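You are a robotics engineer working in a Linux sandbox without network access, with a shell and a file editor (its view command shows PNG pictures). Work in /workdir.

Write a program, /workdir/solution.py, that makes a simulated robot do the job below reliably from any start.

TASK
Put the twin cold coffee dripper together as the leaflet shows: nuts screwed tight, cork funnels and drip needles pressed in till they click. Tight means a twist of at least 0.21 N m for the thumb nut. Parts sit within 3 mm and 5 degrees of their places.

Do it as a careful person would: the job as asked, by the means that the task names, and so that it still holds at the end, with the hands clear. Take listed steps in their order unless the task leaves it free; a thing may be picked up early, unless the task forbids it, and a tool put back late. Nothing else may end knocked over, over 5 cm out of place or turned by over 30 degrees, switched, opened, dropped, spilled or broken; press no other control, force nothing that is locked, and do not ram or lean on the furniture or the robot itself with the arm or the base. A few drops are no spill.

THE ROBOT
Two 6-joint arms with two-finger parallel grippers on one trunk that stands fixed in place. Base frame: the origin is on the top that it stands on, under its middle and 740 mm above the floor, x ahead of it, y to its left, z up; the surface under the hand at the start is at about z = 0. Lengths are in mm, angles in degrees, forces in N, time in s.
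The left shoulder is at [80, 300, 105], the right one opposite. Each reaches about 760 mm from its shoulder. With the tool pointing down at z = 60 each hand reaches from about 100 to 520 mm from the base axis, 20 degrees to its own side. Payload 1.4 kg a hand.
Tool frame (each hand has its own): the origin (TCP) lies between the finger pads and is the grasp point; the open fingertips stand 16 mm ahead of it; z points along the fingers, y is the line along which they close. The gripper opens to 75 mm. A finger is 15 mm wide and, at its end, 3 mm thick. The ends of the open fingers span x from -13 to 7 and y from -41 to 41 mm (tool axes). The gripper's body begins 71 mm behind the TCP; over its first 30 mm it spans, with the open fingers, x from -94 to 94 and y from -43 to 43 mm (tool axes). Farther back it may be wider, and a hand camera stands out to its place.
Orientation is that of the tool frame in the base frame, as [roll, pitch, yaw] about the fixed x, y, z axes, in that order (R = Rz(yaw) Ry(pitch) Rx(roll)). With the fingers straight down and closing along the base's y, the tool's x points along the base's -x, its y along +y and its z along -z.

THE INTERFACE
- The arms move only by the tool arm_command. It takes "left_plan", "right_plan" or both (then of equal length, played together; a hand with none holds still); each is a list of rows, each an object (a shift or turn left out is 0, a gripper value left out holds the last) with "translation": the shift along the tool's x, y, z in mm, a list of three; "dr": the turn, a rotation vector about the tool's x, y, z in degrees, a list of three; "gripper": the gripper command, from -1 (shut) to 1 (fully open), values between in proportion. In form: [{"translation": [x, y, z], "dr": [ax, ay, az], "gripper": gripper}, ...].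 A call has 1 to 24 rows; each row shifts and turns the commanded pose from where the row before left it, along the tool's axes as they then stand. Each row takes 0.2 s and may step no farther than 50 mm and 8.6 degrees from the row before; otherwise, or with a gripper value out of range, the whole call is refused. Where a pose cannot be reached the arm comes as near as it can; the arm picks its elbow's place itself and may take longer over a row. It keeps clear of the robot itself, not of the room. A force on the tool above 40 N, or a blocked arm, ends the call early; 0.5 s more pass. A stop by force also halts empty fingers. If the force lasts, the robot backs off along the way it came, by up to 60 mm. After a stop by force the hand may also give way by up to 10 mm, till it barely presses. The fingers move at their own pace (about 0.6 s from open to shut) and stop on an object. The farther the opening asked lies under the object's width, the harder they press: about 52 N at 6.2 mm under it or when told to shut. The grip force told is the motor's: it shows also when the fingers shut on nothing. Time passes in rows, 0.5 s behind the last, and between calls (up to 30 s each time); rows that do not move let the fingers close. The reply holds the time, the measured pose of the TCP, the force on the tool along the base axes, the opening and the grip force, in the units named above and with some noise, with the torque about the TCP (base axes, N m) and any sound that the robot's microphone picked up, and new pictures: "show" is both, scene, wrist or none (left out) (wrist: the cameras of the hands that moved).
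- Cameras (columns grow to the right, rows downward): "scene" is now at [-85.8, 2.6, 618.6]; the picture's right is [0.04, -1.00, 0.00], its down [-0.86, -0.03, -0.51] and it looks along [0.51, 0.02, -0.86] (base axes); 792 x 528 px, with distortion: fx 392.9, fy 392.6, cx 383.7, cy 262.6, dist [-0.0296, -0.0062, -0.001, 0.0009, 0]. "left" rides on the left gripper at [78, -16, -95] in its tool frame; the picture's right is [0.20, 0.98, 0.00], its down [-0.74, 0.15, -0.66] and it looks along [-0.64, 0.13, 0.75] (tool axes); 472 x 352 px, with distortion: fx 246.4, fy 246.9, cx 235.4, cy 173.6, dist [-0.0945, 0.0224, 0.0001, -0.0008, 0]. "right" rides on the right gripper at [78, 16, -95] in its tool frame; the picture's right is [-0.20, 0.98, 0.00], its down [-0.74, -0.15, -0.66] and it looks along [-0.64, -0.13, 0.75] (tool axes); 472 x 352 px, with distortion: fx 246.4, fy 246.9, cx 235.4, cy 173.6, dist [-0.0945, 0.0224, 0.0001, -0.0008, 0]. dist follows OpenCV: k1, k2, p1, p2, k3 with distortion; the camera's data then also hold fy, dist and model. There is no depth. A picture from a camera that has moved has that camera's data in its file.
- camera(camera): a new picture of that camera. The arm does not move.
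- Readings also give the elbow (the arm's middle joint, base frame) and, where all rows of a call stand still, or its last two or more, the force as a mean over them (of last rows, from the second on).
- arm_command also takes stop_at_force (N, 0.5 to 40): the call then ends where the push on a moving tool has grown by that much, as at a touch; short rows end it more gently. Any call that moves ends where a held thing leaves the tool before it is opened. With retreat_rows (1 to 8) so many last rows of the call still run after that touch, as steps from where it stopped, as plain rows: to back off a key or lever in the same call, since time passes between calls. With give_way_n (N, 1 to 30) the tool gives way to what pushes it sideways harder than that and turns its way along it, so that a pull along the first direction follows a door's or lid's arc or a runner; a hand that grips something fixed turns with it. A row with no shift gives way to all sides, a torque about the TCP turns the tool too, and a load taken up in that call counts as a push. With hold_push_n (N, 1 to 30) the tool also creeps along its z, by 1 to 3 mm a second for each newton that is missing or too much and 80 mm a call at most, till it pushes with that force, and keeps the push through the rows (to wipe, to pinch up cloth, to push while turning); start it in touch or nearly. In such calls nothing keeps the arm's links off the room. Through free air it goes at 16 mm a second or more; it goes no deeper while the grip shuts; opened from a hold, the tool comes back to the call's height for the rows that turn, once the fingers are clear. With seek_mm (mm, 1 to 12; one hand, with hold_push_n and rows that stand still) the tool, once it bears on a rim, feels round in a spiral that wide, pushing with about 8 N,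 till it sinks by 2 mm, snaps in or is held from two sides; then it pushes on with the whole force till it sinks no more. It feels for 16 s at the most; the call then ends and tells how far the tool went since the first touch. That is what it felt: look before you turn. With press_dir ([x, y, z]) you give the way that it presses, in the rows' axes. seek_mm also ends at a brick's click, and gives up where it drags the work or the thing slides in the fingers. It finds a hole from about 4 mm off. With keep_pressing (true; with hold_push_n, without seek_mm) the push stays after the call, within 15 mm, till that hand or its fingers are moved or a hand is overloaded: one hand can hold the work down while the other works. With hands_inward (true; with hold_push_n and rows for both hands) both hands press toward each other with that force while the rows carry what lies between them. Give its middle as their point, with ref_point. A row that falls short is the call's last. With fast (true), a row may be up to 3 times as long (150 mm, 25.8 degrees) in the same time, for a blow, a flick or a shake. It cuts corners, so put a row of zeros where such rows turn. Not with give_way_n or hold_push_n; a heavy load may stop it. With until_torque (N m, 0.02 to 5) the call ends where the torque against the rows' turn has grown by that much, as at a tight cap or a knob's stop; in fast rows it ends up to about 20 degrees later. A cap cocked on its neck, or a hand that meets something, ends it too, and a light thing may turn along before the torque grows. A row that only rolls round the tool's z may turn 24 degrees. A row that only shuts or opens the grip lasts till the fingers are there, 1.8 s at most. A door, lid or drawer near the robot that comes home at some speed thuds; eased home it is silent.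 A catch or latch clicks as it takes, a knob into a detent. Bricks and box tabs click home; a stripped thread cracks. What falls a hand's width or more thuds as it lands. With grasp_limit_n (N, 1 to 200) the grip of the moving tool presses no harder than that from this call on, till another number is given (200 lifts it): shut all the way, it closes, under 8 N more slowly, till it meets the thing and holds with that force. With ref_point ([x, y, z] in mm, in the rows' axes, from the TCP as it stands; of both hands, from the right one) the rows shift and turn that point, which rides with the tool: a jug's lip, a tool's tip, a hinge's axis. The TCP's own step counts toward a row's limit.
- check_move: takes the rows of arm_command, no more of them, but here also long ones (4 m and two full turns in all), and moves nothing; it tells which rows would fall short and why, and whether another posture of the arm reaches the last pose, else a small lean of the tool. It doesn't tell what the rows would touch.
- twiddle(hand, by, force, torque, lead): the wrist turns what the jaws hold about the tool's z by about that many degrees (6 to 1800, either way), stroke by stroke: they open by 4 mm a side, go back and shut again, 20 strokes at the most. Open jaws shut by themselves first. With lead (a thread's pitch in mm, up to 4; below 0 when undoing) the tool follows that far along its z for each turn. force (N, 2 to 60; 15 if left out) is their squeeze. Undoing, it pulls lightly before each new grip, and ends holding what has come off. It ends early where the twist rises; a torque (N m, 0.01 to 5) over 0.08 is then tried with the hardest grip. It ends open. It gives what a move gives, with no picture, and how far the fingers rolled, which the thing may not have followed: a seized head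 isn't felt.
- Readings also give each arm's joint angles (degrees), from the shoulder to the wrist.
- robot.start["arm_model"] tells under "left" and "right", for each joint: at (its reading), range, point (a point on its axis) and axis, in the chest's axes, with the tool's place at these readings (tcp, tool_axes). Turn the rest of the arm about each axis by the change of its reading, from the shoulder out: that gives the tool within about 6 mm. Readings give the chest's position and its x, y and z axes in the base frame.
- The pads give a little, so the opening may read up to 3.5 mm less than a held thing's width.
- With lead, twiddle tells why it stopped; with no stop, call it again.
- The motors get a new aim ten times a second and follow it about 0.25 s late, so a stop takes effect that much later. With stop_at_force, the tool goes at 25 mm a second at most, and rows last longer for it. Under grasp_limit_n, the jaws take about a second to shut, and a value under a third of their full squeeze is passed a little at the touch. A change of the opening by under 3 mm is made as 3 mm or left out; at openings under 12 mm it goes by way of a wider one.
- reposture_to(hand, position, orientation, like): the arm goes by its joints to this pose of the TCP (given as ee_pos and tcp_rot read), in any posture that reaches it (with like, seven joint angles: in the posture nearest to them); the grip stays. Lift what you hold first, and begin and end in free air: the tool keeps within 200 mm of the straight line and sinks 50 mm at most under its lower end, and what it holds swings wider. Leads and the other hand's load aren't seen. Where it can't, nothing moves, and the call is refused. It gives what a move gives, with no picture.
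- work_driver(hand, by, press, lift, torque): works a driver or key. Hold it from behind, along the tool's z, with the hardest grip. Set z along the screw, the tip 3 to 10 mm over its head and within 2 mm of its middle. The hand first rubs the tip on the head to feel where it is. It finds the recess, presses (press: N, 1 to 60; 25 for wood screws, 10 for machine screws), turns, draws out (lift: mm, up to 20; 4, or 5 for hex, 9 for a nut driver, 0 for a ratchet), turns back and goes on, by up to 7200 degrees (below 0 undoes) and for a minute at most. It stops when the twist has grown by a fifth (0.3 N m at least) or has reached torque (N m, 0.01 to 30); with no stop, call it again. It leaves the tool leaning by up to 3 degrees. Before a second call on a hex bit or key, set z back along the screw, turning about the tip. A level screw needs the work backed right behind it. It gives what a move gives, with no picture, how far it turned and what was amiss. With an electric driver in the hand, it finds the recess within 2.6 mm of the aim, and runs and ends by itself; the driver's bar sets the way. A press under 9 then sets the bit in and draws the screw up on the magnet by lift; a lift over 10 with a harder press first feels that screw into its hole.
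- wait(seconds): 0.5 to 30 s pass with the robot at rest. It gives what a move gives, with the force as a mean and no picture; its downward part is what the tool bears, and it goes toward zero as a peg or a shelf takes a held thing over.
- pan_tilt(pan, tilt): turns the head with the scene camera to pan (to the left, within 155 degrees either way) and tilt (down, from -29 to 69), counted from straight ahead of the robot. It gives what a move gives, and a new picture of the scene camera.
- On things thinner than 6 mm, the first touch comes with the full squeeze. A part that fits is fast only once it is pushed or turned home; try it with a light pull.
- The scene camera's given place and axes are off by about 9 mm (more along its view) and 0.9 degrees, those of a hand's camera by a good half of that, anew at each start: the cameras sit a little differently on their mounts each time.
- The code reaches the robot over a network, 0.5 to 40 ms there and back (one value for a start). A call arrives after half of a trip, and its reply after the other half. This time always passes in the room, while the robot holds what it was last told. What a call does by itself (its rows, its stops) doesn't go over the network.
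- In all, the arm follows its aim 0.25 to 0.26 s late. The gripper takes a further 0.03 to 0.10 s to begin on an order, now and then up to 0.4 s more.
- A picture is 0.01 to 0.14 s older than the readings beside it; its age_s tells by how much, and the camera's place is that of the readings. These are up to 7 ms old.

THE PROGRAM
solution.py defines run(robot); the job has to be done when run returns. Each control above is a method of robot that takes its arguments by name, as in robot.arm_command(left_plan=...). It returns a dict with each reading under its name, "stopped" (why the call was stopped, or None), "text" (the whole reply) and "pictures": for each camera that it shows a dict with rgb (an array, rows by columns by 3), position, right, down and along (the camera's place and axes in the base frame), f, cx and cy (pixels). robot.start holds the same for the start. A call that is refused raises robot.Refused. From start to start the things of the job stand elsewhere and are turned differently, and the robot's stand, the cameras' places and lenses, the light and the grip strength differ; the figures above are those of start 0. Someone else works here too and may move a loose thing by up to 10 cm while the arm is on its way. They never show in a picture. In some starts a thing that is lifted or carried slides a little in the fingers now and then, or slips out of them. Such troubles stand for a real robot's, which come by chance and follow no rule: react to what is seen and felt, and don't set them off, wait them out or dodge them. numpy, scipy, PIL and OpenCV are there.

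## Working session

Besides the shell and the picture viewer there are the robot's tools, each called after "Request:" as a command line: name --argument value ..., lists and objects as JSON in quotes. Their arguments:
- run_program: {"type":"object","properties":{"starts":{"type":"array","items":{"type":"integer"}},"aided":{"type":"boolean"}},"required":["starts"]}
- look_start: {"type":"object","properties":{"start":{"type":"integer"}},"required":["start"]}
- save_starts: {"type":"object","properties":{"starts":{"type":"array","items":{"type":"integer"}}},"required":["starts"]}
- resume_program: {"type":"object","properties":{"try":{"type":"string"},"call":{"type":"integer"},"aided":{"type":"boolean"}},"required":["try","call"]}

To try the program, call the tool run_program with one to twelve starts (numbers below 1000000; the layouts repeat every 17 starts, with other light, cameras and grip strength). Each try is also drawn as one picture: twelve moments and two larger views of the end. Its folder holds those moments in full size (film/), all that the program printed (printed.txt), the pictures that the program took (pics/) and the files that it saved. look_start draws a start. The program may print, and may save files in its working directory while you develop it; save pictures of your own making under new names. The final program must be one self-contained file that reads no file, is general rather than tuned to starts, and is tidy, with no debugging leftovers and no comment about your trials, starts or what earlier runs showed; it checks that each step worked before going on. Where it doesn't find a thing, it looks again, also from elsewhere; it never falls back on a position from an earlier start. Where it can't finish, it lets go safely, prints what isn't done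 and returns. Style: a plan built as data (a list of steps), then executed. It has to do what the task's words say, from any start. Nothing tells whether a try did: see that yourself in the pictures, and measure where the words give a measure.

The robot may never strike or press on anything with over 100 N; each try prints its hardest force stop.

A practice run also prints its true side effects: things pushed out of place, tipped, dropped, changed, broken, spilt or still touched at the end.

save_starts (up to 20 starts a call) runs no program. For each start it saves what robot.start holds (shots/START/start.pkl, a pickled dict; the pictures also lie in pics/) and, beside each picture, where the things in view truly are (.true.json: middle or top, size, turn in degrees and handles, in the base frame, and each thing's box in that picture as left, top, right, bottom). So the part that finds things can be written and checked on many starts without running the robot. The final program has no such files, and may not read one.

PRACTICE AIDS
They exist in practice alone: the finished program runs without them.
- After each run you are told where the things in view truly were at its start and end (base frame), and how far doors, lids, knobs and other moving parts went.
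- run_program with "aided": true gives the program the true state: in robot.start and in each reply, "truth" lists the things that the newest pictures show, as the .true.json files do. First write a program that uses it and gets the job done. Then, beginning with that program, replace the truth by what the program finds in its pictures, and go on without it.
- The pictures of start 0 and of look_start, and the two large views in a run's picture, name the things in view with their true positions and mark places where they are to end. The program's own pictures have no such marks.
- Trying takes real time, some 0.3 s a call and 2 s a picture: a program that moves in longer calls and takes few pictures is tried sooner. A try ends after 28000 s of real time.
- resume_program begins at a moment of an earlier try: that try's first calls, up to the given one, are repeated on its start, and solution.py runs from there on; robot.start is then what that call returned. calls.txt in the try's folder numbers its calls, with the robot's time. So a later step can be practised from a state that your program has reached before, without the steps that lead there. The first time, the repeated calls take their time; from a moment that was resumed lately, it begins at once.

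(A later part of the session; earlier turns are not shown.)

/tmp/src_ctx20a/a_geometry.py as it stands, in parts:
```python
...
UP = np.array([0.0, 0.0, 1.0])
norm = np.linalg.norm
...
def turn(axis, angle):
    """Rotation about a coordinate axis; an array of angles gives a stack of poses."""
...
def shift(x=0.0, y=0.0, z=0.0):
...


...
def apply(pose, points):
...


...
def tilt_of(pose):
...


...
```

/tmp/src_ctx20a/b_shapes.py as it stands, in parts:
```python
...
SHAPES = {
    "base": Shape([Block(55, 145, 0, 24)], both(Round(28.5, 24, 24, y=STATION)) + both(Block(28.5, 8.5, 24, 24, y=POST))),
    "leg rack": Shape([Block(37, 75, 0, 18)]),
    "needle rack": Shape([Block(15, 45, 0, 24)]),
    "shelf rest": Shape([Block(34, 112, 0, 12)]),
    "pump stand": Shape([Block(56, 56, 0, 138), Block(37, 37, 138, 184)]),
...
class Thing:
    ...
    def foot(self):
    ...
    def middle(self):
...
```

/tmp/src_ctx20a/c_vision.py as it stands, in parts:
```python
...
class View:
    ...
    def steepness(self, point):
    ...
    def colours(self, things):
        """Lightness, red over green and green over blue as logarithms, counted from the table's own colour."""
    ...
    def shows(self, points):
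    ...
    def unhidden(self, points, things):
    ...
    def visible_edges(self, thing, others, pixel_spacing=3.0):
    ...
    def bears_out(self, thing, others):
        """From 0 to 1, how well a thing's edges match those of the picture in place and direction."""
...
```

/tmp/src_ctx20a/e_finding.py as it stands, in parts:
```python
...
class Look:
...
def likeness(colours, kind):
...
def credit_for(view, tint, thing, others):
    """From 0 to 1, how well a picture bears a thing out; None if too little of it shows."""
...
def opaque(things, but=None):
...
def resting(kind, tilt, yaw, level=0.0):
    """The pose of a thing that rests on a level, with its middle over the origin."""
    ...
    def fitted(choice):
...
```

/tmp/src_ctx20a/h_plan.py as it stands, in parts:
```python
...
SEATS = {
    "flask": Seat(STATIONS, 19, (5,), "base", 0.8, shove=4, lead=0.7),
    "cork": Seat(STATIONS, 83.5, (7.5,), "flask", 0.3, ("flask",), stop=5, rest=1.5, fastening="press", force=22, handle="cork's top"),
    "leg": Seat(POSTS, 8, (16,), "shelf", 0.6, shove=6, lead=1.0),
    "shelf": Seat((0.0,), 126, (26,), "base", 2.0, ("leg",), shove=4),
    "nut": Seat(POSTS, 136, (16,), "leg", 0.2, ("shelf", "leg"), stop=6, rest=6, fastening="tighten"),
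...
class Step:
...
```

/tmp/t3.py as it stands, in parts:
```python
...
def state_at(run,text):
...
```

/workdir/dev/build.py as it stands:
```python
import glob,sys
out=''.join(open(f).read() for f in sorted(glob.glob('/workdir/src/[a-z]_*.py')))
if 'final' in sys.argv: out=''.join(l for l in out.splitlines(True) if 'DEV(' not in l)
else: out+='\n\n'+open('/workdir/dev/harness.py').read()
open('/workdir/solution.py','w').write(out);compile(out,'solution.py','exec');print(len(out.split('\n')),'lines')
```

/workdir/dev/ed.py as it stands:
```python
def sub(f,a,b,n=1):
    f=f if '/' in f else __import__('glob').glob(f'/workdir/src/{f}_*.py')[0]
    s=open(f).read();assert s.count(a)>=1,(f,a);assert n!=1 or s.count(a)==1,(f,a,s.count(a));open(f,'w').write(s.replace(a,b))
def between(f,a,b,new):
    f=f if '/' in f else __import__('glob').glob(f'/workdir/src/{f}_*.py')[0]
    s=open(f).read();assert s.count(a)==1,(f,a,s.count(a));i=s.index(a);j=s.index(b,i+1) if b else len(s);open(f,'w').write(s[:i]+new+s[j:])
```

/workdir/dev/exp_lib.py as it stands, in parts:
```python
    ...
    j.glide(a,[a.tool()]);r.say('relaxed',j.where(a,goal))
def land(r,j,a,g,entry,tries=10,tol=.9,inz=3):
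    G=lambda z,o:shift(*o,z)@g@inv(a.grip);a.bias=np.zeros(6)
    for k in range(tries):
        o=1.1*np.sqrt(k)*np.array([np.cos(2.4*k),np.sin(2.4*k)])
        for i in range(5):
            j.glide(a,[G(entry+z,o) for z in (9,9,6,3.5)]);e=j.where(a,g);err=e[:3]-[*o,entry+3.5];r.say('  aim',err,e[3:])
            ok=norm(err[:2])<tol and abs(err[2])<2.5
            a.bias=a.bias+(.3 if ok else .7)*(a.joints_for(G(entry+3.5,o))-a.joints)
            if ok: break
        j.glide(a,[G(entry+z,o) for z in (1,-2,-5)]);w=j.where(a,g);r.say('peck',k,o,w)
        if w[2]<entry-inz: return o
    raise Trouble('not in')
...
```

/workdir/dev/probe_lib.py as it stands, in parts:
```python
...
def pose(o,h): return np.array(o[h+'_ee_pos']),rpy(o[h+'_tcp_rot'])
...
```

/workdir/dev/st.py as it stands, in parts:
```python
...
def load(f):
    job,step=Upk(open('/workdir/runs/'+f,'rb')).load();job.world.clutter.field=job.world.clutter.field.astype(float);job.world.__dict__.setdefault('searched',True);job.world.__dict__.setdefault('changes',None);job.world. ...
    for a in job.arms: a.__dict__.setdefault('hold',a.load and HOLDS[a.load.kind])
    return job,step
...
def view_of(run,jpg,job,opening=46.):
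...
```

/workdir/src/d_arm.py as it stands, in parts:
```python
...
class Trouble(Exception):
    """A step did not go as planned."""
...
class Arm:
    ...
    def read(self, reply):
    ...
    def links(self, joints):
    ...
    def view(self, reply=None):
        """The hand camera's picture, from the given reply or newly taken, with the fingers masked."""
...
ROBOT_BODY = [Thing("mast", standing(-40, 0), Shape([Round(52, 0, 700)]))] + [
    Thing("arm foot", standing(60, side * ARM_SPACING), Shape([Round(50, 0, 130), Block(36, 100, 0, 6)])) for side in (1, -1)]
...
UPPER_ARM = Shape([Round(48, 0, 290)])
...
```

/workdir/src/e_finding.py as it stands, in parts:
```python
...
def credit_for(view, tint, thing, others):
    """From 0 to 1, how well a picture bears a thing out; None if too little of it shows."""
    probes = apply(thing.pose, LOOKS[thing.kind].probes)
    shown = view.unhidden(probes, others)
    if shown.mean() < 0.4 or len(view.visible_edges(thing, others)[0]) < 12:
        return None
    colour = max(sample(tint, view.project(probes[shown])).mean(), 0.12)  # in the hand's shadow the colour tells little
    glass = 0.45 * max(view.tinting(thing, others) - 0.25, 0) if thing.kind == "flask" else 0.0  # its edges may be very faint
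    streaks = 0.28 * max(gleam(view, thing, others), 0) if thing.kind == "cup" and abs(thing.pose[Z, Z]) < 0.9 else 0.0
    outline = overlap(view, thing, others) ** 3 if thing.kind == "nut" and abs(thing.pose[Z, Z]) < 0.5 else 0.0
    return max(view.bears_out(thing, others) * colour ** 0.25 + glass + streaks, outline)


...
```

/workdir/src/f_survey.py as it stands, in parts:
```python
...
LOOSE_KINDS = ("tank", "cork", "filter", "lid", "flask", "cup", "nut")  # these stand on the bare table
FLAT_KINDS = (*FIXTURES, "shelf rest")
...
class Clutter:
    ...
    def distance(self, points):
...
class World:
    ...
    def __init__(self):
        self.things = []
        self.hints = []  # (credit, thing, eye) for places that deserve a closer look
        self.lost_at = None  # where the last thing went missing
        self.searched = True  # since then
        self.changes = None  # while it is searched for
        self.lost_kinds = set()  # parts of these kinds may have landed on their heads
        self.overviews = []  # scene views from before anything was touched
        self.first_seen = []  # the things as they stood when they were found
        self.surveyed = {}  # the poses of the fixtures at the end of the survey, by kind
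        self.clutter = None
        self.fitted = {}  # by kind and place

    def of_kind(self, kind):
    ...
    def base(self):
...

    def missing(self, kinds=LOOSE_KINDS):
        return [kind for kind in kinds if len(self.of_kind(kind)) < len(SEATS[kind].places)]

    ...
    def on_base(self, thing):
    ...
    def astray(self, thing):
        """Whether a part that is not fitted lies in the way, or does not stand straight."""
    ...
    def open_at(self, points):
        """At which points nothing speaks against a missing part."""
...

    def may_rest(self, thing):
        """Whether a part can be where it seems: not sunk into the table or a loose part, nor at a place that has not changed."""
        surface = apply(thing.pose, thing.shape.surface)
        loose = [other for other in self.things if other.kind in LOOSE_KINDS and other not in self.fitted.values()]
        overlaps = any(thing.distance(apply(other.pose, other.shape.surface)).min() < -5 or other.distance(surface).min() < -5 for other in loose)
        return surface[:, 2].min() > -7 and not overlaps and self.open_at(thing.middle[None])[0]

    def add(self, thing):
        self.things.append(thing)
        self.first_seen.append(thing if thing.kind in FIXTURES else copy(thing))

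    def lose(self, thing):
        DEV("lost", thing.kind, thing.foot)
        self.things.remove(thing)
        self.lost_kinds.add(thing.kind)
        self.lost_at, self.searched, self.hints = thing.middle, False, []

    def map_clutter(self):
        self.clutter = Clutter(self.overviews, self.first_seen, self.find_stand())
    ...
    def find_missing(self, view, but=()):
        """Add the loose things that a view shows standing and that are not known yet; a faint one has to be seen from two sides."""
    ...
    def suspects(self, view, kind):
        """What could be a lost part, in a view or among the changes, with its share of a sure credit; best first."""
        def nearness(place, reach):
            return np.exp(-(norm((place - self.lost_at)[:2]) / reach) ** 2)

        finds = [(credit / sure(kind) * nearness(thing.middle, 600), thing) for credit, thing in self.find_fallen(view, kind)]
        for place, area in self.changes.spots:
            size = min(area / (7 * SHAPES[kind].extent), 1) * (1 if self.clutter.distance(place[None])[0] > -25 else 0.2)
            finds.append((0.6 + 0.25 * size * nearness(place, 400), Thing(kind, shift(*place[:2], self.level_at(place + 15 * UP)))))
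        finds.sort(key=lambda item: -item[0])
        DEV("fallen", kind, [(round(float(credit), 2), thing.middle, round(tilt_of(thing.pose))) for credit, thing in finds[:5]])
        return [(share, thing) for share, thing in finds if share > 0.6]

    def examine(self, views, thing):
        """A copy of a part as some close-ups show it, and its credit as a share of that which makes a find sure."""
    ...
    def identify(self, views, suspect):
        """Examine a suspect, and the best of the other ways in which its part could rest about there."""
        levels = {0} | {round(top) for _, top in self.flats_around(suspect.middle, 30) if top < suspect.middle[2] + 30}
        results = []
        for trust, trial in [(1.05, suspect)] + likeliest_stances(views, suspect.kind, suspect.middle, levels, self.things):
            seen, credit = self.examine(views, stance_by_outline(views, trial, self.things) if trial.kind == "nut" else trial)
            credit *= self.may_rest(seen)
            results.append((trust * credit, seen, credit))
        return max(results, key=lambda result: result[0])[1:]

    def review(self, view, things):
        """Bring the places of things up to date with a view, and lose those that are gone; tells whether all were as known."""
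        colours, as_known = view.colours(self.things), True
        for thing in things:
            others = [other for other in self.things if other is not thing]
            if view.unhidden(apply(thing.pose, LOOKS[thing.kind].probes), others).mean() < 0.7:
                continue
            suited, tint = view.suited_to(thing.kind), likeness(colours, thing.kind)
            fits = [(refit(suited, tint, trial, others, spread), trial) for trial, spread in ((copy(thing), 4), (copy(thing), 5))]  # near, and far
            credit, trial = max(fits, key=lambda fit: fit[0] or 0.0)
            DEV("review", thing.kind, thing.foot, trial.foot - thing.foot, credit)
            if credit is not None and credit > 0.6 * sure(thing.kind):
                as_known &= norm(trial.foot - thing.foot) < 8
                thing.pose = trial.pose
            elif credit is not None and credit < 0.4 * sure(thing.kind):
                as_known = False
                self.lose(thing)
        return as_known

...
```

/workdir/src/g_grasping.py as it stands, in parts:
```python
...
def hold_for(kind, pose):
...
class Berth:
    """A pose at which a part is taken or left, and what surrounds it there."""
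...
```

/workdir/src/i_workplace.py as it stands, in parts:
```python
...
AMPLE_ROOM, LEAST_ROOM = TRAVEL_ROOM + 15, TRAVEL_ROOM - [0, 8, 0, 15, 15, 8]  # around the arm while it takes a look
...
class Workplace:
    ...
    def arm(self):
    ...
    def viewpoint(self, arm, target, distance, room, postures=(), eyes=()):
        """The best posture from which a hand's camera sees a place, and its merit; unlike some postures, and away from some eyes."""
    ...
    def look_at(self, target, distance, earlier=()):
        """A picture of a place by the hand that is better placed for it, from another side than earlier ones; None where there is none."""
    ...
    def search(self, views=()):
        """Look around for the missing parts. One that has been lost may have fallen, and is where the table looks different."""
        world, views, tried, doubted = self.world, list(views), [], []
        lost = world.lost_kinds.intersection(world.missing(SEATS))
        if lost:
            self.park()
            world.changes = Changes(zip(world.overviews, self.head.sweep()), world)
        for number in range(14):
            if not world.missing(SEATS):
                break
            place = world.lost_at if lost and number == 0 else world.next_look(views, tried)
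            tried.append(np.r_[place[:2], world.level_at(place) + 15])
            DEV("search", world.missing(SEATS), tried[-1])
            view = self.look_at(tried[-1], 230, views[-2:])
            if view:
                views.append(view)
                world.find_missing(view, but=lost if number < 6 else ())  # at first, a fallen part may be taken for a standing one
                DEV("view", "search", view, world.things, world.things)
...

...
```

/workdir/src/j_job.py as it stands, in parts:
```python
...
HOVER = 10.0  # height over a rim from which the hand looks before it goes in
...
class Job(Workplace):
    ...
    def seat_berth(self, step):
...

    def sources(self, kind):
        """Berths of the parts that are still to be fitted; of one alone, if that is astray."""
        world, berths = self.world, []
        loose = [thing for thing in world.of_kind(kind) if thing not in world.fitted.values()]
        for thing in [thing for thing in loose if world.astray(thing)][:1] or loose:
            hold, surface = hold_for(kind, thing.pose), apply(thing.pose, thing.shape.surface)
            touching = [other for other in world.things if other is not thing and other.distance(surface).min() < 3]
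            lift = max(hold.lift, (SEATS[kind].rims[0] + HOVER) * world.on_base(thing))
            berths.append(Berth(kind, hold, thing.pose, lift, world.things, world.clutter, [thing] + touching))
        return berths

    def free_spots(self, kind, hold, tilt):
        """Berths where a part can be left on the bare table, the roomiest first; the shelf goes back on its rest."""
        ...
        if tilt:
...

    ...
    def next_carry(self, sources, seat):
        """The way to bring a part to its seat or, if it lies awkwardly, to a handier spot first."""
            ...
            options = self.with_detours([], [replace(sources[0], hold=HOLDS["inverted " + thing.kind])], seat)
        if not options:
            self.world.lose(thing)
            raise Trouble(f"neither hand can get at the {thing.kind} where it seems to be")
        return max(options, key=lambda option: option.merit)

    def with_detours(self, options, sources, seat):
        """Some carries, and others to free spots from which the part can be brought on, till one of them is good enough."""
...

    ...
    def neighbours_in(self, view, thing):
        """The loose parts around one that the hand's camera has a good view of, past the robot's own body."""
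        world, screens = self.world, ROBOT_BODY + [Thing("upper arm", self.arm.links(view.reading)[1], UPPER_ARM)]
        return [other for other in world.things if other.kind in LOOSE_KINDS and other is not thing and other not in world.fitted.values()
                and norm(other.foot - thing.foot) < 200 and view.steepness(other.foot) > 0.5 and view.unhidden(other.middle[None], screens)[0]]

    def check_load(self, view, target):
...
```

```bash
cd /workdir; show(){ grep -vE '^  #' runs/$1/log.txt | grep -vE '^(poise|lower|goal|route|twist|press|STACK|settle|inhand|locate|   thing|   errors|fixture|calibration|stand|pinpoint|softness|bring|gripped|free|stance|   pic.*changes)' | sed -n "/$2/,\$p" | head -$3 | cut -c1-140; }; show 070_start211 'STEP fit the right cup' 34; echo ....; grep -E "^(take cup|lost cup|found cup)" runs/070_start211/log.txt | cut -c1-130; echo ====; show 070_start205 'NOTE dropped filter' 60 | grep -vE "^(examined|review (cup|tank|lid))"
```

```text
STEP fit the right cup state_332.pkl sim 757.2 real 1329
take cup [459.02  71.9    0.  ] left 36.22 42.0 -110.0 to [370.66 120.25 118.  ] 0.0
review cup [459.02  71.9    0.  ] [13.91 -5.02  0.  ] 0.03
lost cup [459.02  71.9    0.  ]
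review lid [476.13  33.79   0.  ] [-0.84  0.44  0.  ] 0.78
   pic v107_approach.jpg
search ['cup'] [459.02  71.9   15.  ]
   pic v111_search.jpg
fallen cup [(0.83, array([388.51, 173.36,  61.  ]), 0), (0.83, array([382.65, 173.67,  61.  ]), 0), (0.82, array([379.49, 175.95,  61.  ]), 
examined cup [388.51 173.36  61.  ] 0.0 [367.26 175.28  59.33] 0.0 0.16
examined cup [361.51 179.36  55.79] 56.0 [378.15 173.77  81.43] 49.79 0.12
examined cup [361.51 167.36  55.79] 56.0 [368.54 172.49  55.12] 56.0 0.23
examined cup [394.51 179.36  27.  ] 90.0 [396.17 161.22  27.69] 90.0 0.5
   truth cup [370.0, 220.0, 152.0] [118.0, 186.0] tilt 0 yaw -141.0 | believed-true [ 26.17 -58.78] -90.3 tilt 90.0
   pic v112_identify.jpg
   pic v113_identify.jpg
lost cup [392.84 127.38  27.69]
TROUBLE fit the right cup neither hand can get at the cup where it seems to be
STEP fit the right cup state_344.pkl sim 832.1 real 1443
search ['cup'] [396.17 161.22  42.  ]
   pic v117_search.jpg
fallen cup [(0.86, array([200.87, 206.18,  27.  ]), 90), (0.85, array([388.51, 173.36,  61.  ]), 0), (0.85, array([381.95, 173.72,  61.  ]),
examined cup [200.87 206.18  27.  ] 90.0 [216.71 209.53   2.93] 86.61 0.05
examined cup [206.87 167.18  31.79] 56.0 [206.68 169.01  31.84] 56.0 0.12
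examined cup [209.87 173.18  40.  ] 90.0 [209.8  179.36  38.88] 90.0 0.09
examined cup [206.87 194.18  44.79] 56.0 [207.75 205.1   24.46] 46.42 0.11
   truth cup [370.0, 220.0, 152.0] [118.0, 186.0] tilt 0 yaw -141.0 | believed-true [-163.32  -50.99] -105.2 tilt 56.0
   pic v118_identify.jpg
   pic v119_identify.jpg
examined cup [388.51 173.36  61.  ] 0.0 [374.8  173.23  44.69] 3.75 0.17
examined cup [361.51 179.36  55.79] 56.0 [365.08 163.82  54.98] 56.0 0.17
examined cup [394.51 179.36  27.  ] 90.0 [395.74 161.25  33.11] 88.5 0.37
examined cup [388.51 176.36  31.79] 56.0 [389.71 159.36  33.77] 56.0 0.28
   truth cup [370.0, 220.0, 152.0] [118.0, 186.0] tilt 0 yaw -141.0 | believed-true [ 25.74 -58.75] -85.8 tilt 88.5
....
found cup [398.92 453.53   0.  ] 0.58
found cup [459.02  71.9    0.  ] 0.54
take cup [397.61 455.05  -0.  ] left 52.85 28.0 40.0 to [369.77 220.25 118.  ] 0.0
take cup [459.02  71.9    0.  ] left 36.22 42.0 -110.0 to [370.66 120.25 118.  ] 0.0
lost cup [459.02  71.9    0.  ]
lost cup [392.84 127.38  27.69]
lost cup [391.87 127.49  32.22]
lost cup [392.92 127.37  33.24]
lost cup [393.27 127.    38.54]
lost cup [392.49 127.3   27.71]
lost cup [393.28 213.58  49.38]
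found cup [ 161.8  -150.46   -0.  ] 0.73
take cup [ 161.8  -150.46   -0.  ] left 21.46 50.0 -80.0 to [370.66 120.25 118.  ] 0.0
====
NOTE dropped filter [364.31 130.34 201.02] None
TROUBLE fit the left filter dropped for practice
lost filter [364.42 130.77 201.12]
STEP fit the left filter state_359.pkl sim 798.4 real 1367
search ['filter'] [364.41 130.77 153.  ]
search ['filter'] [470. 200.  15.]
   pic v111_search.jpg
fallen filter [(0.85, array([379.04,  78.28,  57.  ]), 0), (0.85, array([380.  ,  77.08,  57.  ]), 0), (0.84, array([384.95,  75.75,  57.  ]
   truth filter [370.0, 120.0, 170.0] [140.0, 200.0] tilt 0 yaw 63.0 | believed-true [ 32.15 -43.63] -107.2 tilt 109.4
   pic v112_identify.jpg
   pic v113_identify.jpg
   truth filter [370.0, 120.0, 170.0] [140.0, 200.0] tilt 0 yaw 63.0 | believed-true [129.49 132.76] -117.2 tilt 107.0
   pic v114_identify.jpg
   pic v115_identify.jpg
search ['filter'] [310. 280.  15.]
   pic v116_search.jpg
fallen filter [(0.85, array([379.04,  78.28,  57.  ]), 0), (0.85, array([380.  ,  77.08,  57.  ]), 0), (0.84, array([384.95,  75.75,  57.  ]
   truth filter [370.0, 120.0, 170.0] [140.0, 200.0] tilt 0 yaw 63.0 | believed-true [206.26  13.66] -107.3 tilt 99.5
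   pic v117_identify.jpg
   pic v118_identify.jpg
   truth filter [425.0, -168.0, 30.0] [0.0, 60.0] tilt 0 yaw -16.0 | believed-true [200.71 190.42] -15.3 tilt 34.2
   pic v119_identify.jpg
   pic v120_identify.jpg
search ['filter'] [ 330. -140.   15.]
   pic v121_search.jpg
fallen filter [(1.0, array([ 437.08, -161.15,   14.23]), 107), (0.85, array([379.04,  78.28,  57.  ]), 0), (0.85, array([380.  ,  77.08,  57
   truth filter [425.0, -168.0, 30.0] [0.0, 60.0] tilt 0 yaw -16.0 | believed-true [2.29 7.05] 1.7 tilt 0.0
   pic v122_identify.jpg
   pic v123_identify.jpg
take filter [ 428.05 -161.32   -0.  ] right 49.97 50.0 20.0 to [370.19 126.05 140.  ] 0.0
   pic v124_approach.jpg
   pic v125_look.jpg
   truth filter [425.0, -168.0, 30.0] [0.0, 60.0] tilt 0 yaw -16.0 | believed-true [2.56 6.25] 1.1 tilt 0.0
   truth filter [335.0, -199.0, 124.0] [93.0, 155.0] tilt 1 yaw -16.0 | believed-true [5.91 3.27] 4.1 tilt 1.1
   pic v126_inhand.jpg
   truth filter [351.0, 84.0, 245.0] [214.0, 276.0] tilt 1 yaw 23.0 | believed-true [3.   9.75] 1.5 tilt 0.8
   pic v127_inhand.jpg
   truth filter [368.0, 112.0, 230.0] [200.0, 260.0] tilt 1 yaw 24.0 | believed-true [ 1.87 10.09] -0.0 tilt 0.4
   pic v128_inhand.jpg
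   pic v129_seat.jpg
```

```bash
cd /workdir; export OMP_NUM_THREADS=1 OPENBLAS_NUM_THREADS=1; sed -n '/^class Step/,/^class Sighting/p' src/h_plan.py | head -50; grep -E "^(lost cup|examined cup)" runs/070_start206/log.txt | head -12 | cut -c1-120; grep -n "STEP fit the left cup" runs/070_start206/log.txt | head -3; cat > /tmp/e5.py <<'E'
exec(open('/workdir/dev/ed.py').read())
between('j',"    def sources(self, kind):","    def free_spots",'''    def sources(self, kind):
        """Berths of the parts that are still to be fitted; of one alone, if that is astray."""
        loose = [thing for thing in self.world.of_kind(kind) if thing not in self.world.fitted.values()]
        return [self.source_berth(thing) for thing in [thing for thing in loose if self.world.astray(thing)][:1] or loose]

    def source_berth(self, thing):
        world, hold, surface = self.world, hold_for(thing.kind, thing.pose), apply(thing.pose, thing.shape.surface)
        touching = [other for other in world.things if other is not thing and other.distance(surface).min() < 3]
        lift = max(hold.lift, (SEATS[thing.kind].rims[0] + HOVER) * world.on_base(thing))
        return Berth(thing.kind, hold, thing.pose, lift, world.things, world.clutter, [thing] + touching)

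''')
sub('j','''        if not options:
            self.world.lose(thing)
            raise Trouble(f"neither''','''        options = options or self.clearing_carries(thing)
        if not options:
            self.world.out_of_reach.append(thing)
            self.world.lose(thing)
            raise Trouble(f"neither''')
sub('j','''    def with_detours(self''','''    def clearing_carries(self, thing):
        """Carries that take away the nearest of the loose parts that crowd one."""
        surface = apply(thing.pose, thing.shape.surface)
        gaps = {other: other.distance(surface).min() for other in self.world.loose_parts() if other is not thing}
        for other in sorted(gaps, key=gaps.get):
            seat = self.seat_berth(Step("fit", other.kind, SEATS[other.kind].places[0]))
            options = self.with_detours([], [self.source_berth(other)], seat) if gaps[other] < 60 else []
            if options:
                return options

    def with_detours(self''')
sub('j','''        world, screens = self.world, ROBOT_BODY + [Thing("upper arm", self.arm.links(view.reading)[1], UPPER_ARM)]
        return [other for other in world.things if other.kind in LOOSE_KINDS and other is not thing and other not in world.fitted.values()
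                and norm(other.foot - thing.foot) < 200 and view.steepness(other.foot) > 0.5 and view.unhidden(other.middle[None], screens)[0]]
''','''        screens = ROBOT_BODY + [Thing("upper arm", self.arm.links(view.reading)[1], UPPER_ARM)]
        return [other for other in self.world.loose_parts() if other is not thing and norm(other.foot - thing.foot) < 200
                and view.steepness(other.foot) > 0.5 and view.unhidden(other.middle[None], screens)[0]]
''')
between('f',"    def may_rest","    def add(",'''    def may_rest(self, thing):
        """Whether a part can be where it seems: not sunk into anything, not the double of a known one, nor at a place that has not changed."""
        surface = apply(thing.pose, thing.shape.surface)
        sunk = surface[:, 2].min() < -7 or not thing.upright and self.base.distance(surface).min() < -10
        overlaps = any(thing.distance(apply(other.pose, other.shape.surface)).min() < -5 or other.distance(surface).min() < -5
                       for other in self.loose_parts())
        double = any(other.kind == thing.kind and norm(other.middle - thing.middle) < 22 for other in self.things + self.out_of_reach[1:])
        return not (sunk or overlaps or double) and self.open_at(thing.middle[None])[0]

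''')
sub('f','''    def missing(self, kinds''','''    def loose_parts(self):
        return [thing for thing in self.things if thing.kind in LOOSE_KINDS and thing not in self.fitted.values()]

    def missing(self, kinds''')
sub('f','''        self.lost_kinds = set()  # parts of these kinds may have landed on their heads
''','''        self.lost_kinds = set()  # parts of these kinds may lie, or stand on their heads
        self.fallen_kinds = set()  # and of these that is to be expected
        self.out_of_reach = []  # parts as they seemed to be when no hand could get at them
''')
sub('f','''    def lose(self, thing):
''','''    def lose(self, thing, fallen=True):
''')
sub('f','''        self.lost_kinds.add(thing.kind)
''','''        self.lost_kinds.add(thing.kind)
        if fallen:
            self.fallen_kinds.add(thing.kind)
''')
sub('f','''                as_known = False
                self.lose(thing)''','''                as_known = False
                self.lose(thing, fallen=self.astray(thing))''')
sub('i',"world.find_missing(view, but=lost if number < 6 else ())  # at first, a fallen part may be taken for a standing one",
"world.find_missing(view, but=world.fallen_kinds if number < 6 else ())  # it may take a lying part for a standing one")
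sub('i',"view = self.look_at(tried[-1], 230, views[-2:])","view = self.look_at(tried[-1], 230, views[-2:]) or self.look_at(tried[-1] + 60 * UP, 200, views[-2:])")
sub('f','''        for place, area in self.changes.spots:''','''        for seat in (self.seat(kind, place) for place in SEATS[kind].places if (kind, place) not in self.fitted):
            finds.append((nearness(seat[:3, 3], 60) * (self.lost_at[2] > seat[2, 3]), Thing(kind, seat)))
        for place, area in self.changes.spots:''')
E
python3 /tmp/e5.py; python3 dev/build.py; sed -i "s/job.world.__dict__.setdefault('changes',None);/job.world.__dict__.setdefault('changes',None);job.world.__dict__.setdefault('out_of_reach',[]);job.world.__dict__.setdefault('fallen_kinds',set());/" dev/st.py
```

```text
class Step:
    action: str  # a method of Job
    kind: str
    place: float

    @property
    def key(self):
        return self.kind, self.place

    def __str__(self):
        side = "left " if self.place > 0 else "right " if self.place < 0 else ""
        return f"{self.action} the {side}{self.kind}"


def build_plan():
    """The steps in the order of the leaflet."""
    return [Step(action, kind, place) for kind, seat in SEATS.items() for place in seat.places for action in ("fit", seat.fastening) if action]


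class Sighting:
lost cup [345.63  18.48 202.3 ]
examined cup [332.67 -40.75  51.  ] 90.0 [331.88 -35.    55.63] 90.0 0.2
examined cup [335.67 -10.75  31.79] 56.0 [343.75 -35.79  28.17] 76.54 0.25
examined cup [335.67 -40.75  31.79] 56.0 [343.56 -35.48  27.22] 77.97 0.14
examined cup [335.67 -22.75  55.79] 56.0 [341.97 -42.12  48.6 ] 69.27 0.09
examined cup [332.55  -3.81  51.  ] 90.0 [328.39   0.12  63.99] 85.81 0.22
examined cup [350.55  14.19  55.79] 56.0 [372.72  29.58  43.25] 49.36 0.14
examined cup [335.55  20.19  27.  ] 90.0 [344.17  19.21   8.88] 84.23 0.0
examined cup [323.55 -21.81  55.79] 56.0 [339.7  -40.31  37.5 ] 55.56 0.17
examined cup [332.81 194.92  51.  ] 90.0 [334.96 187.95  67.76] 100.92 0.17
examined cup [332.81 182.92  31.79] 56.0 [340.11 186.87  23.58] 42.37 0.17
examined cup [335.81 176.92  31.79] 56.0 [340.72 187.42  22.46] 43.76 0.15
865:STEP fit the left cup state_316.pkl sim 736.2 real 1264
899:STEP fit the left cup state_329.pkl sim 760.3 real 1295
1074:STEP fit the left cup state_347.pkl sim 879.1 real 1492
2856 lines
```

```bash
cd /workdir; export OMP_NUM_THREADS=1 OPENBLAS_NUM_THREADS=1; grep -hE "^examined filter" runs/0[56]*/log.txt | awk '/1[67][0-9]\./' | head -8 | cut -c1-120; grep -E "^(examined cup|lost cup)" runs/070_start206/log.txt | grep -E " -(19|20|21|22|23|16|17)[0-9]\." | head -6 | cut -c1-120;  cat > /tmp/u5.py <<'E'
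import sys,time; sys.argv=['x','y']
exec(open('/tmp/t3.py').read())
def DEV(*a): print(*a) if a[0] not in('view','truth','free','stance') else 0
job,step=load('070_start206/state_347.pkl');w=job.world
L=[l for l in open('/workdir/runs/070_start206/log.txt') if l.startswith('lost cup')][1];foot=np.array([float(x) for x in L.split('[')[1].strip(']\n').split()])
mid=np.array([382,-198,27.]);ax=(mid-foot)/norm(mid-foot);print(foot)
t=Thing('cup',shift(*mid[:2])@resting('cup',90,np.degrees(np.arctan2(ax[0],-ax[1]))));w.things.append(t);print(t.foot)
for k in range(4):
    t0=time.time()
    try: c=job.next_carry(job.sources('cup'),job.seat_berth(step))
    except Trouble as e: print(e);break
    print(c.source.kind,c.source.pose[:3,3],c.merit,c.source.hold.height,c.target.pose[:3,3],tilt_of(c.target.pose),time.time()-t0)
    if c.source.kind=='cup': break
    c.source.close[0].pose=c.target.pose
job,step=load('070_start205/state_359.pkl');w=job.world
f=Thing('filter',w.seat('filter',50))
for top,d in (((364.4,130.8,153),230),((364.4,130.8,213),200),((*f.foot[:2],198),186)):
    print([job.viewpoint(a,np.array(top,float),d,AMPLE_ROOM)[0] for a in job.arms])
for jpg in ('v111_search.jpg','v112_identify.jpg','v113_identify.jpg','v116_search.jpg'):
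    v=view_of('070_start205',jpg,job,75.);print(jpg,v.shows(f.middle[None]),v.steepness(f.middle),credit_for(v,likeness(v.colours(w.things),'filter'),f,opaque(w.things)),v.bears_out(f,w.things),len(v.visible_edges(f,w.things)[0]))
E
python3 /tmp/u5.py; sed -n '/    def hides/,/    def [a-z]/p' src/b_shapes.py
```

```text
[380.92  76.07  55.43]
[ 381.87 -164.     27.  ]
cup [ 381.87 -164.     27.  ] 0.4042041258269933 28 [ 480. -294.   27.] 90.0 23.11687135696411
[-inf, -inf]
[np.float64(30.780757875200095), np.float64(-8.004013859368229)]
[np.float64(31.9005299593286), np.float64(-1.301190115059768)]
v111_search.jpg [False] 0.5981836686059341 None 0.0 0
v112_identify.jpg [False] 0.28068750769953094 None 0.0 0
v113_identify.jpg [ True] 0.37928406089646627 None 0.38203774866802565 29
v116_search.jpg [False] 0.4437347101613261 None 0.0 0
    def hides(self, points, eye, inset=0.3):
        start = apply(inv(self.pose), points)
        way = apply(inv(self.pose), eye) - start
        way[np.abs(way) < 1e-9] = 1e-9
        hidden = np.zeros(len(points), bool)
        for solid in self.shape.solids:
            a, b = (solid.bottom + inset - start[:, 2]) / way[:, 2], (solid.top - inset - start[:, 2]) / way[:, 2]
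            enter, leave = solid.crossing(start, way, inset)
            hidden |= np.maximum(np.maximum(np.minimum(a, b), enter), 0) < np.minimum(np.minimum(np.maximum(a, b), leave), 1)
        return hidden

    def near(self, points, reach):
```

```bash
cd /workdir; grep -E "^examined filter" runs/*/log.txt | awk -F'[][]' '{split($2,a," "); if (a[3]>100) print}' | head -8 | cut -c1-150; grep -l "^INSPECT" runs/*/log.txt | wc -l; grep -h -B8 "^INSPECT" runs/*/log.txt | grep -E "^examined" | awk '{print $2}' | sort | uniq -c; grep -h "^VERIFY.*filter" runs/0[67]*/log.txt | awk '{print $(NF-1), $NF}' | sort -n | head -5;  grep -h "^VERIFY.*filter" runs/0[67]*/log.txt | wc -l; grep -h "^VERIFY.*needle" runs/0[67]*/log.txt | awk '{print $(NF-1), $NF}' | sort -n | head -3; sed -n '/def bears_out/,/def [a-z]/p;/def visible_edges/,/def [a-z]/p' src/c_vision.py
```

```text
28
     26 cork
     14 flask
      2 leg
     10 needle
      6 nut
      2 tank
0.49 0.25
0.5 0.36
0.51 0.59
0.55 0.42
0.6 0.62
62
0.0 0.0
0.0 0.0
0.0 0.0
    def visible_edges(self, thing, others, pixel_spacing=3.0):
        points, directions = self.edges(thing, pixel_spacing)
        keep = self.unhidden(points, [other for other in others if other is not thing])
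        return points[keep], directions[keep]

    def nearest_edges(self, points, normals, reach):
    def bears_out(self, thing, others):
        """From 0 to 1, how well a thing's edges match those of the picture in place and direction."""
        points, directions = self.visible_edges(thing, others)
        if not len(points):
            return 0.0
        return max(0.0, self.alignment(points, self.normals(points, directions)).mean()) * np.sqrt(self.agreement(thing, others)[0])

    def tinting(self, thing, others):
```

```bash
cd /workdir; export OMP_NUM_THREADS=1 OPENBLAS_NUM_THREADS=1; cat > /tmp/e6.py <<'E'
exec(open('/workdir/dev/ed.py').read())
sub('j',"            self.world.out_of_reach.append(thing)\n","")
sub('f',"        self.out_of_reach = []  # parts as they seemed to be when no hand could get at them\n","        self.given_up = []  # the lost parts, where they were last thought to be\n")
sub('f',"        self.things.remove(thing)\n","        self.things.remove(thing)\n        self.given_up.append(thing)\n")
between('f',"    def may_rest","    def add(",'''    def may_rest(self, thing):
        """Whether a part can be where it seems: not sunk into anything, nor where nothing has changed, its like is, or it often only seemed to be."""
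        surface = apply(thing.pose, thing.shape.surface)
        sunk = surface[:, 2].min() < -7 or not thing.upright and self.base.distance(surface).min() < -10
        overlaps = any(thing.distance(apply(other.pose, other.shape.surface)).min() < -5 or other.distance(surface).min() < -5
                       for other in self.loose_parts())
        doubles, errors = (sum(other.kind == thing.kind and norm(other.middle - thing.middle) < 22 for other in others)
                           for others in (self.things, self.given_up))
        return not (sunk or overlaps or doubles or errors > 2) and self.open_at(thing.middle[None])[0]

''')
sub('e','''    shown = view.unhidden(probes, others)
    if shown.mean() < 0.4''','''    shown = view.unhidden(probes, [other for other in others if (thing.kind, other.kind) != ("filter", "cup")])  # a cup is open at its top
    if shown.mean() < 0.4''')
E
python3 /tmp/e6.py; sed -i "s/'out_of_reach'/'given_up'/" dev/st.py; python3 dev/build.py; grep -E "^(lost cup|search|TROUBLE)" runs/070_start206/log.txt | sed -n '4,22p' | cut -c1-100; grep -E "^fallen cup" runs/070_start206/log.txt | head -3 | cut -c1-330; grep -B12 "^lost cup" runs/070_start206/log.txt | grep -E "examined|pic" | sed -n '1,14p' | cut -c1-110
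```

```text
2857 lines
lost cup [345.63  18.48 202.3 ]
search ['cup'] [342.49  14.8  153.  ]
search ['cup'] [ 70. 420.  15.]
search ['cup'] [270. -80.  15.]
lost cup [380.92  76.07  55.43]
TROUBLE fit the left cup neither hand can get at the cup where it seems to be
search ['cup'] [402.3   76.03  42.  ]
lost cup [389.29  62.38  36.68]
TROUBLE fit the left cup neither hand can get at the cup where it seems to be
search ['cup'] [367.04  79.69  42.  ]
lost cup [388.76  61.15  36.83]
TROUBLE fit the left cup neither hand can get at the cup where it seems to be
search ['cup'] [366.82  78.85  42.  ]
lost cup [388.8   60.88  36.82]
TROUBLE fit the left cup neither hand can get at the cup where it seems to be
search ['cup'] [366.94  78.68  42.  ]
lost cup [388.01  60.74  37.06]
TROUBLE fit the left cup neither hand can get at the cup where it seems to be
search ['cup'] [366.21  78.6   42.  ]
fallen cup [(0.93, array([332.67, -40.75,  51.  ]), 90), (0.86, array([332.55,  -3.81,  51.  ]), 90), (0.84, array([384.17,  73.83,  61.  ]), 0), (0.84, array([384.2 ,  77.47,  61.  ]), 0), (0.84, array([387.1 ,  75.46,  61.  ]), 0)]
fallen cup [(0.89, array([332.81, 194.92,  51.  ]), 90), (0.84, array([384.17,  73.83,  61.  ]), 0), (0.84, array([384.2 ,  77.47,  61.  ]), 0), (0.84, array([387.1 ,  75.46,  61.  ]), 0), (0.79, array([ 371.55, -194.65,   34.  ]), 0)]
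fallen cup [(0.85, array([384.33,  77.5 ,  61.  ]), 0), (0.85, array([384.4 ,  73.83,  61.  ]), 0), (0.85, array([384.28,  74.86,  61.  ]), 0), (0.85, array([446.83, 134.6 ,  45.  ]), 90), (0.76, array([ 371.95, -196.15,   34.  ]), 0)]
   pic v095_inhand.jpg
examined cup [366.17  73.83  55.79] 56.0 [402.3   76.03  81.87] 38.96 0.4
examined cup [369.17  91.83  55.79] 56.0 [373.73  74.42  67.84] 77.65 0.12
   pic v107_identify.jpg
   pic v108_identify.jpg
examined cup [369.33  92.5   55.79] 56.0 [435.81  91.05  68.63] 56.0 0.0
examined cup [393.33  86.5   31.79] 56.0 [384.62  82.71  30.17] 56.0 0.3
   pic v113_identify.jpg
   pic v114_identify.jpg
examined cup [369.33  62.5   55.79] 56.0 [352.18  60.35  95.67] 67.39 0.17
examined cup [366.33  74.5   55.79] 56.0 [403.99  71.26  80.92] 39.23 0.0
   pic v119_identify.jpg
   pic v120_identify.jpg
examined cup [369.08  62.45  55.79] 56.0 [377.09  66.77  59.64] 56.0 0.33
```

```bash
cd /workdir; export OMP_NUM_THREADS=1 OPENBLAS_NUM_THREADS=1; cat > /tmp/e7.py <<'E'
exec(open('/workdir/dev/ed.py').read())
between('f',"    def may_rest","    def add(",'''    def may_rest(self, thing):
        """Whether a part can rest as it seems to: neither floating, nor sunk into anything but what is around its seat."""
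        surface = apply(thing.pose, thing.shape.surface)
        if any(norm(thing.middle - Thing(thing.kind, self.seat(thing.kind, place)).middle) < 25 for place in SEATS[thing.kind].places):
            return True
        gaps = {other: min(thing.distance(apply(other.pose, other.shape.surface)).min(), other.distance(surface).min()) for other in self.things}
        sunk = any(gap < (-10 if other is self.base and not thing.upright else -5 if other.kind not in FLAT_KINDS else -30) for other, gap in gaps.items())
        return not sunk and surface[:, 2].min() > -7 and min(surface[:, 2].min(), *gaps.values()) < 10

    def may_be_found(self, thing):
        """Whether a lost part may be at a place: not where nothing has changed, nor where its like is, or has often only seemed to be."""
        doubles, errors = (sum(other.kind == thing.kind and norm(other.middle - thing.middle) < 22 for other in others)
                           for others in (self.things, self.given_up))
        return not doubles and errors < 3 and self.open_at(thing.middle[None])[0]

''')
sub('f',"credit *= self.may_rest(seen)","credit *= self.may_rest(seen) and self.may_be_found(seen)")
sub('f','''            size = min(area / (7 * SHAPES[kind].extent), 1) * (1 if self.clutter.distance(place[None])[0] > -25 else 0.2)
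''','''            plain = self.clutter.distance(place[None])[0] > -25 and self.base.distance(place) > 0  # elsewhere it is mostly a shadow
            size = min(area / (7 * SHAPES[kind].extent), 1) * (1 if plain else 0.25)
''')
E
python3 /tmp/e7.py; python3 dev/build.py; cat /tmp/t10.py | head -30; cat > /tmp/u6.py <<'E'
import sys,time,re; sys.argv=['x','y']
exec(open('/tmp/t3.py').read())
# every accepted identification in the last batches, judged by the new rule
for run in sorted(glob.glob('/workdir/runs/069_*')+glob.glob('/workdir/runs/070_*')):
    L=[l for l in open(run+'/log.txt') if l.startswith(('STEP','examined','take','lost','search'))];st=None;ex=[]
    for l in L:
        if l.startswith('STEP'): st=l.split()[-5];ex=[]
        elif l.startswith('examined'):
            a=re.findall(r'\[([^\]]*)\]',l);ex.append((float(l.split()[-1]),l.split()[1],np.array(a[1].split(),float),float(l.split()[-2])))
        elif l.startswith('search'): ex=[]
        elif ex:
            c,kind,mid,tilt=max(ex[-4:],key=lambda e:e[0]);ex=[]
            job,step=load(run.split('/')[-1]+'/'+st);w=job.world
            if kind not in w.missing(SEATS): continue
            foot=np.array(re.findall(r'\[([^\]]*)\]',l)[0].split(),float) if l.split()[1]==kind else mid+[1,0,0]
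            ax=mid-foot;t=Thing(kind,turn(Z,np.degrees(np.arctan2(ax[0],-ax[1])))@turn(X,tilt));t.pose=shift(*mid-t.middle)@t.pose
            print(run[-12:],kind,mid.round(),round(tilt),c,l.split()[0],w.may_rest(t),w.may_be_found(t))
E
python3 /tmp/u6.py
```

```text
2863 lines
import sys;sys.argv.append('x')
exec(open('/tmp/t3.py').read())
D=pickle.load(open('/tmp/ident.pkl','rb'));part=int(sys.argv[1]);R=[]
for i,(run,state,kind,n,truth,pics,poses) in enumerate(D):
    if kind!='cup' or i%2!=part: continue
    job,step=load(state);w=job.world;V=[hand_view(p,job) for p in pics]
    for v,p in zip(V,poses): v.pose=p
    sus=Thing('cup',shift(n[0],n[1],n[2]-34));levels={0}|{round(top) for _,top in w.flats_around(sus.middle,30) if top<sus.middle[2]+30}
    rows=[]
    for trust,t in likeliest_stances(V,'cup',sus.middle,levels,w.things):
        seen=fit_freely(V,t,w.things);cr=overall_credit(V,seen,w.things)/sure('cup')
        sh=[]
        for v in V:
            P,Dr=sheen(seen,v.eye);k=v.unhidden(P,opaque(w.things));sh.append(v.alignment(P[k],v.normals(P[k],Dr[k])).mean() if k.sum()>5 else 0)
        surf=apply(seen.pose,seen.shape.surface);low=surf[:,2].min();pen=min(o.distance(surf).min() for o in w.things)
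        rows.append((trust,cr,sh,seen.pose,t.pose))
        print(i,run[-2:],'T' if norm(seen.middle[:2]-truth[:2])<16 and abs(tilt_of(seen.pose)-truth[5])<12 else '-',round(trust,2),round(cr,2),np.round(sh,2),seen.middle.round(),round(tilt_of(seen.pose)),'low',round(low),'pen',round(pen),'| moved',round(norm(seen.middle-t.middle)),'flip' if (seen.pose[:3,2]@t.pose[:3,2])<0 else '',flush=True)
    R.append((i,rows))
pickle.dump(R,open(f'/tmp/ident{part}.pkl','wb'))
069_start200 cup [133. 179.  35.] 0 0.65 take True True
069_start201 tank [491. 634.  25.] 90 0.46 lost True True
069_start201 tank [491. 634.  25.] 90 0.46 lost True True
069_start201 tank [490. 634.  25.] 90 0.44 lost True True
069_start201 tank [490. 634.  26.] 90 0.48 lost True True
069_start201 tank [489. 635.  25.] 90 0.43 lost True True
069_start201 tank [489. 634.  25.] 90 0.43 lost True True
069_start201 tank [488. 635.  24.] 90 0.41 lost True True
069_start202 nut [358. 488.   9.] 0 0.85 take True True
069_start203 cork [402. -25.   8.] 0 0.83 take True True
069_start203 filter [381. 474.  31.] 0 0.75 take True True
069_start203 lid [484. 575.   5.] 0 0.68 take True True
069_start203 lid [232. 543.   2.] 0 0.65 take True True
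069_start204 cork [339. -14.  31.] 0 0.75 take True True
069_start204 cup [ 297. -305.   28.] 87 0.52 take True True
069_start204 tank [396. 282.  28.] 90 0.45 take True True
069_start206 flask [ 636. -267.   35.] 0 0.47 take True True
069_start207 nut [ 74. 540.   8.] 0 0.75 take True True
069_start207 cup [514. 633.  34.] 0 0.68 take True True
069_start207 cup [236. 476.  32.] 0 0.42 take True True
069_start207 lid [420. 172.  26.] 88 0.53 lost False True
069_start207 lid [430. 193.  31.] 85 0.5 lost True True
069_start208 flask [274. 203.  40.] 180 0.51 take True True
069_start208 filter [ 669. -363.   27.] 0 0.75 take True True
069_start208 lid [ 374. -285.    7.] 0 0.77 take True True
069_start209 cork [85. 76.  7.] 0 0.89 take True True
069_start209 nut [226. 445.  11.] 0 0.66 take True True
070_start201 tank [471. 439.  28.] 90 0.46 take True True
070_start205 filter [ 427. -161.   32.] 0 0.73 take True False
070_start206 cork [  91. -141.    9.] 0 0.88 take True True
070_start206 cup [402.  76.  82.] 39 0.4 lost True True
070_start206 cup [367.  80.  56.] 56 0.37 lost False True
070_start206 cup [367.  79.  56.] 56 0.35 lost False True
070_start206 cup [367.  79.  56.] 56 0.36 lost False True
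070_start206 cup [366.  79.  56.] 56 0.35 lost False True
070_start206 cup [368.  80.  54.] 56 0.39 lost False True
070_start206 cup [367.  78.  56.] 56 0.35 lost False True
070_start207 nut [ 72. 539.   9.] 0 0.76 take True True
070_start207 nut [ 72. 535.   9.] 0 0.75 take True True
070_start207 cup [369. 255. 169.] 0 0.56 take True True
070_start207 lid [616. -46.   4.] 0 0.83 take True True
070_start209 cork [285. 579.   8.] 0 0.89 take True True
070_start209 nut [207. 425.   8.] 0 0.48 take True True
070_start209 nut [139. 582.  13.] 90 0.77 take True True
070_start209 nut [143. -62.   8.] 0 0.86 take True True
070_start210 flask [  50. -483.   36.] 0 0.58 take True True
070_start211 cork [118.  20.   7.] 0 0.94 take True True
070_start211 cup [396. 161.  33.] 88 0.37 lost False True
070_start211 cup [396. 161.  33.] 90 0.44 lost False True
070_start211 cup [397. 161.  39.] 90 0.5 lost False True
070_start211 cup [396. 161.  28.] 90 0.52 lost False True
070_start211 cup [397. 180.  49.] 90 0.37 lost False True
070_start213 flask [529. 540.  27.] 90 0.46 take True True
070_start213 cup [142. 448.  26.] 90 0.5 take True True
070_start214 nut [458. 136.   8.] 0 0.66 take True True
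070_start214 lid [ 590. -283.    8.] 0 0.69 take True True
```

```bash
cd /workdir; export OMP_NUM_THREADS=1 OPENBLAS_NUM_THREADS=1; python3 - <<'E'
exec(open('/workdir/dev/ed.py').read())
sub('f',"errors < 3 and","errors < 2 and")
sub('f',"or has often only seemed to be","or has twice only seemed to be")
sub('j',"tries=8","tries=10")
E
python3 dev/build.py; cat > /tmp/u7.py <<'E'
import sys,time; sys.argv=['x','y']
exec(open('/tmp/t3.py').read())
def DEV(*a): print(*a) if a[0] not in('view','truth','free','stance') else 0
job,step=load('070_start206/state_347.pkl');w=job.world
tank=min(w.of_kind('tank'),key=lambda t:t.foot[1])
t=Thing('cup',shift(*tank.foot[:2]+[57,0])@resting('cup',90,0));w.things.append(t)
for k in range(3):
    t0=time.time()
    try: c=job.next_carry(job.sources('cup'),job.seat_berth(step))
    except Trouble as e: print(e);break
    print(c.source.kind,c.source.pose[:3,3],c.merit,c.source.hold.height,c.target.pose[:3,3],tilt_of(c.target.pose),time.time()-t0)
    if c.source.kind=='cup': break
    c.source.close[0].pose=c.target.pose
job,step=load('070_start205/state_359.pkl');w=job.world
class C: spots=[(np.array([380,80,15.]),900),(np.array([380,280,15.]),300)];none_at=lambda s,p:np.zeros(len(p),bool)
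w.changes=C()
V=[view_of('070_start205',j,job,75.) for j in ('v127_inhand.jpg','v113_identify.jpg','v111_search.jpg')]
S=w.suspects(V[2],'filter');f=S[0][1];print(f.middle)
for v in V: print(credit_for(v,likeness(v.colours(w.things),'filter'),f,opaque(w.things)))
print(w.identify(V[:2],f)[1])
# seated filters as seen on leaving
for run in ('070_start201','070_start212','070_start214'):
    job,step=state_at(run,'fit the left tank');w=job.world;L=open(f'/workdir/runs/{run}/log.txt').read().split('\n')
    i=[k for k,l in enumerate(L) if l.startswith('VERIFY fit the right filter')][-1];v=view_of(run,L[i+1].split()[-1],job,34.)
    print(run,w.examine([v],w.fitted['filter',-50])[1])
E
python3 /tmp/u7.py
```

```text
2863 lines
tank [ 337.29 -254.41   -0.  ] 45.591627738462705 62 [400. 320.   0.] 0.0 7.6586103439331055
cup [ 394.29 -220.41   27.  ] 9.549040408297039 56 [ 115.96 -104.04   27.  ] 90.0 18.149354457855225
fallen filter [(0.98, array([370.19, 126.05, 170.  ]), 0), (0.73, array([380., 280.,  30.]), 0), (0.66, array([380.,  80.,  57.]), 0), (0.14, array([401.62, 187.88, 150.23]), 107), (0.14, array([394.18, 217.67, 150.23]), 107)]
[370.19 126.05 170.  ]
None
0.2248545026574048
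None
examined filter [370.19 126.05 170.  ] 1.9090959104164224e-06 [366.1  122.51 206.06] 6.400720578822757 0.06522690453245789
examined filter [379.19 162.05 150.23] 107.0 [404.05 177.05 149.2 ] 95.46335471062446 0.14018941669221455
examined filter [382.19 165.05 150.23] 107.0 [394.93 159.38 160.12] 109.75130991392778 0.13830062602317983
examined filter [385.19 165.05 150.23] 107.0 [386.75 171.95 147.2 ] 99.06961222587375 0.144383564519491
0.2417058908486458
examined filter [372.06 222.88 170.  ] 2.2588727439225506e-06 [373.65 224.84 169.62] 2.2588727439225506e-06 0.5064691226267823
070_start201 0.8732226252185903
examined filter [368.7   16.81 170.  ] 1.2074182697257333e-06 [371.15  15.99 169.56] 1.2074182697257333e-06 0.39436609226615454
070_start212 0.6799415383899217
examined filter [365.83 -37.74 170.  ] 3.306651113363206e-06 [364.95 -39.21 169.53] 3.4150945850063763e-06 0.4314240758555928
070_start214 0.7438346135441255
```

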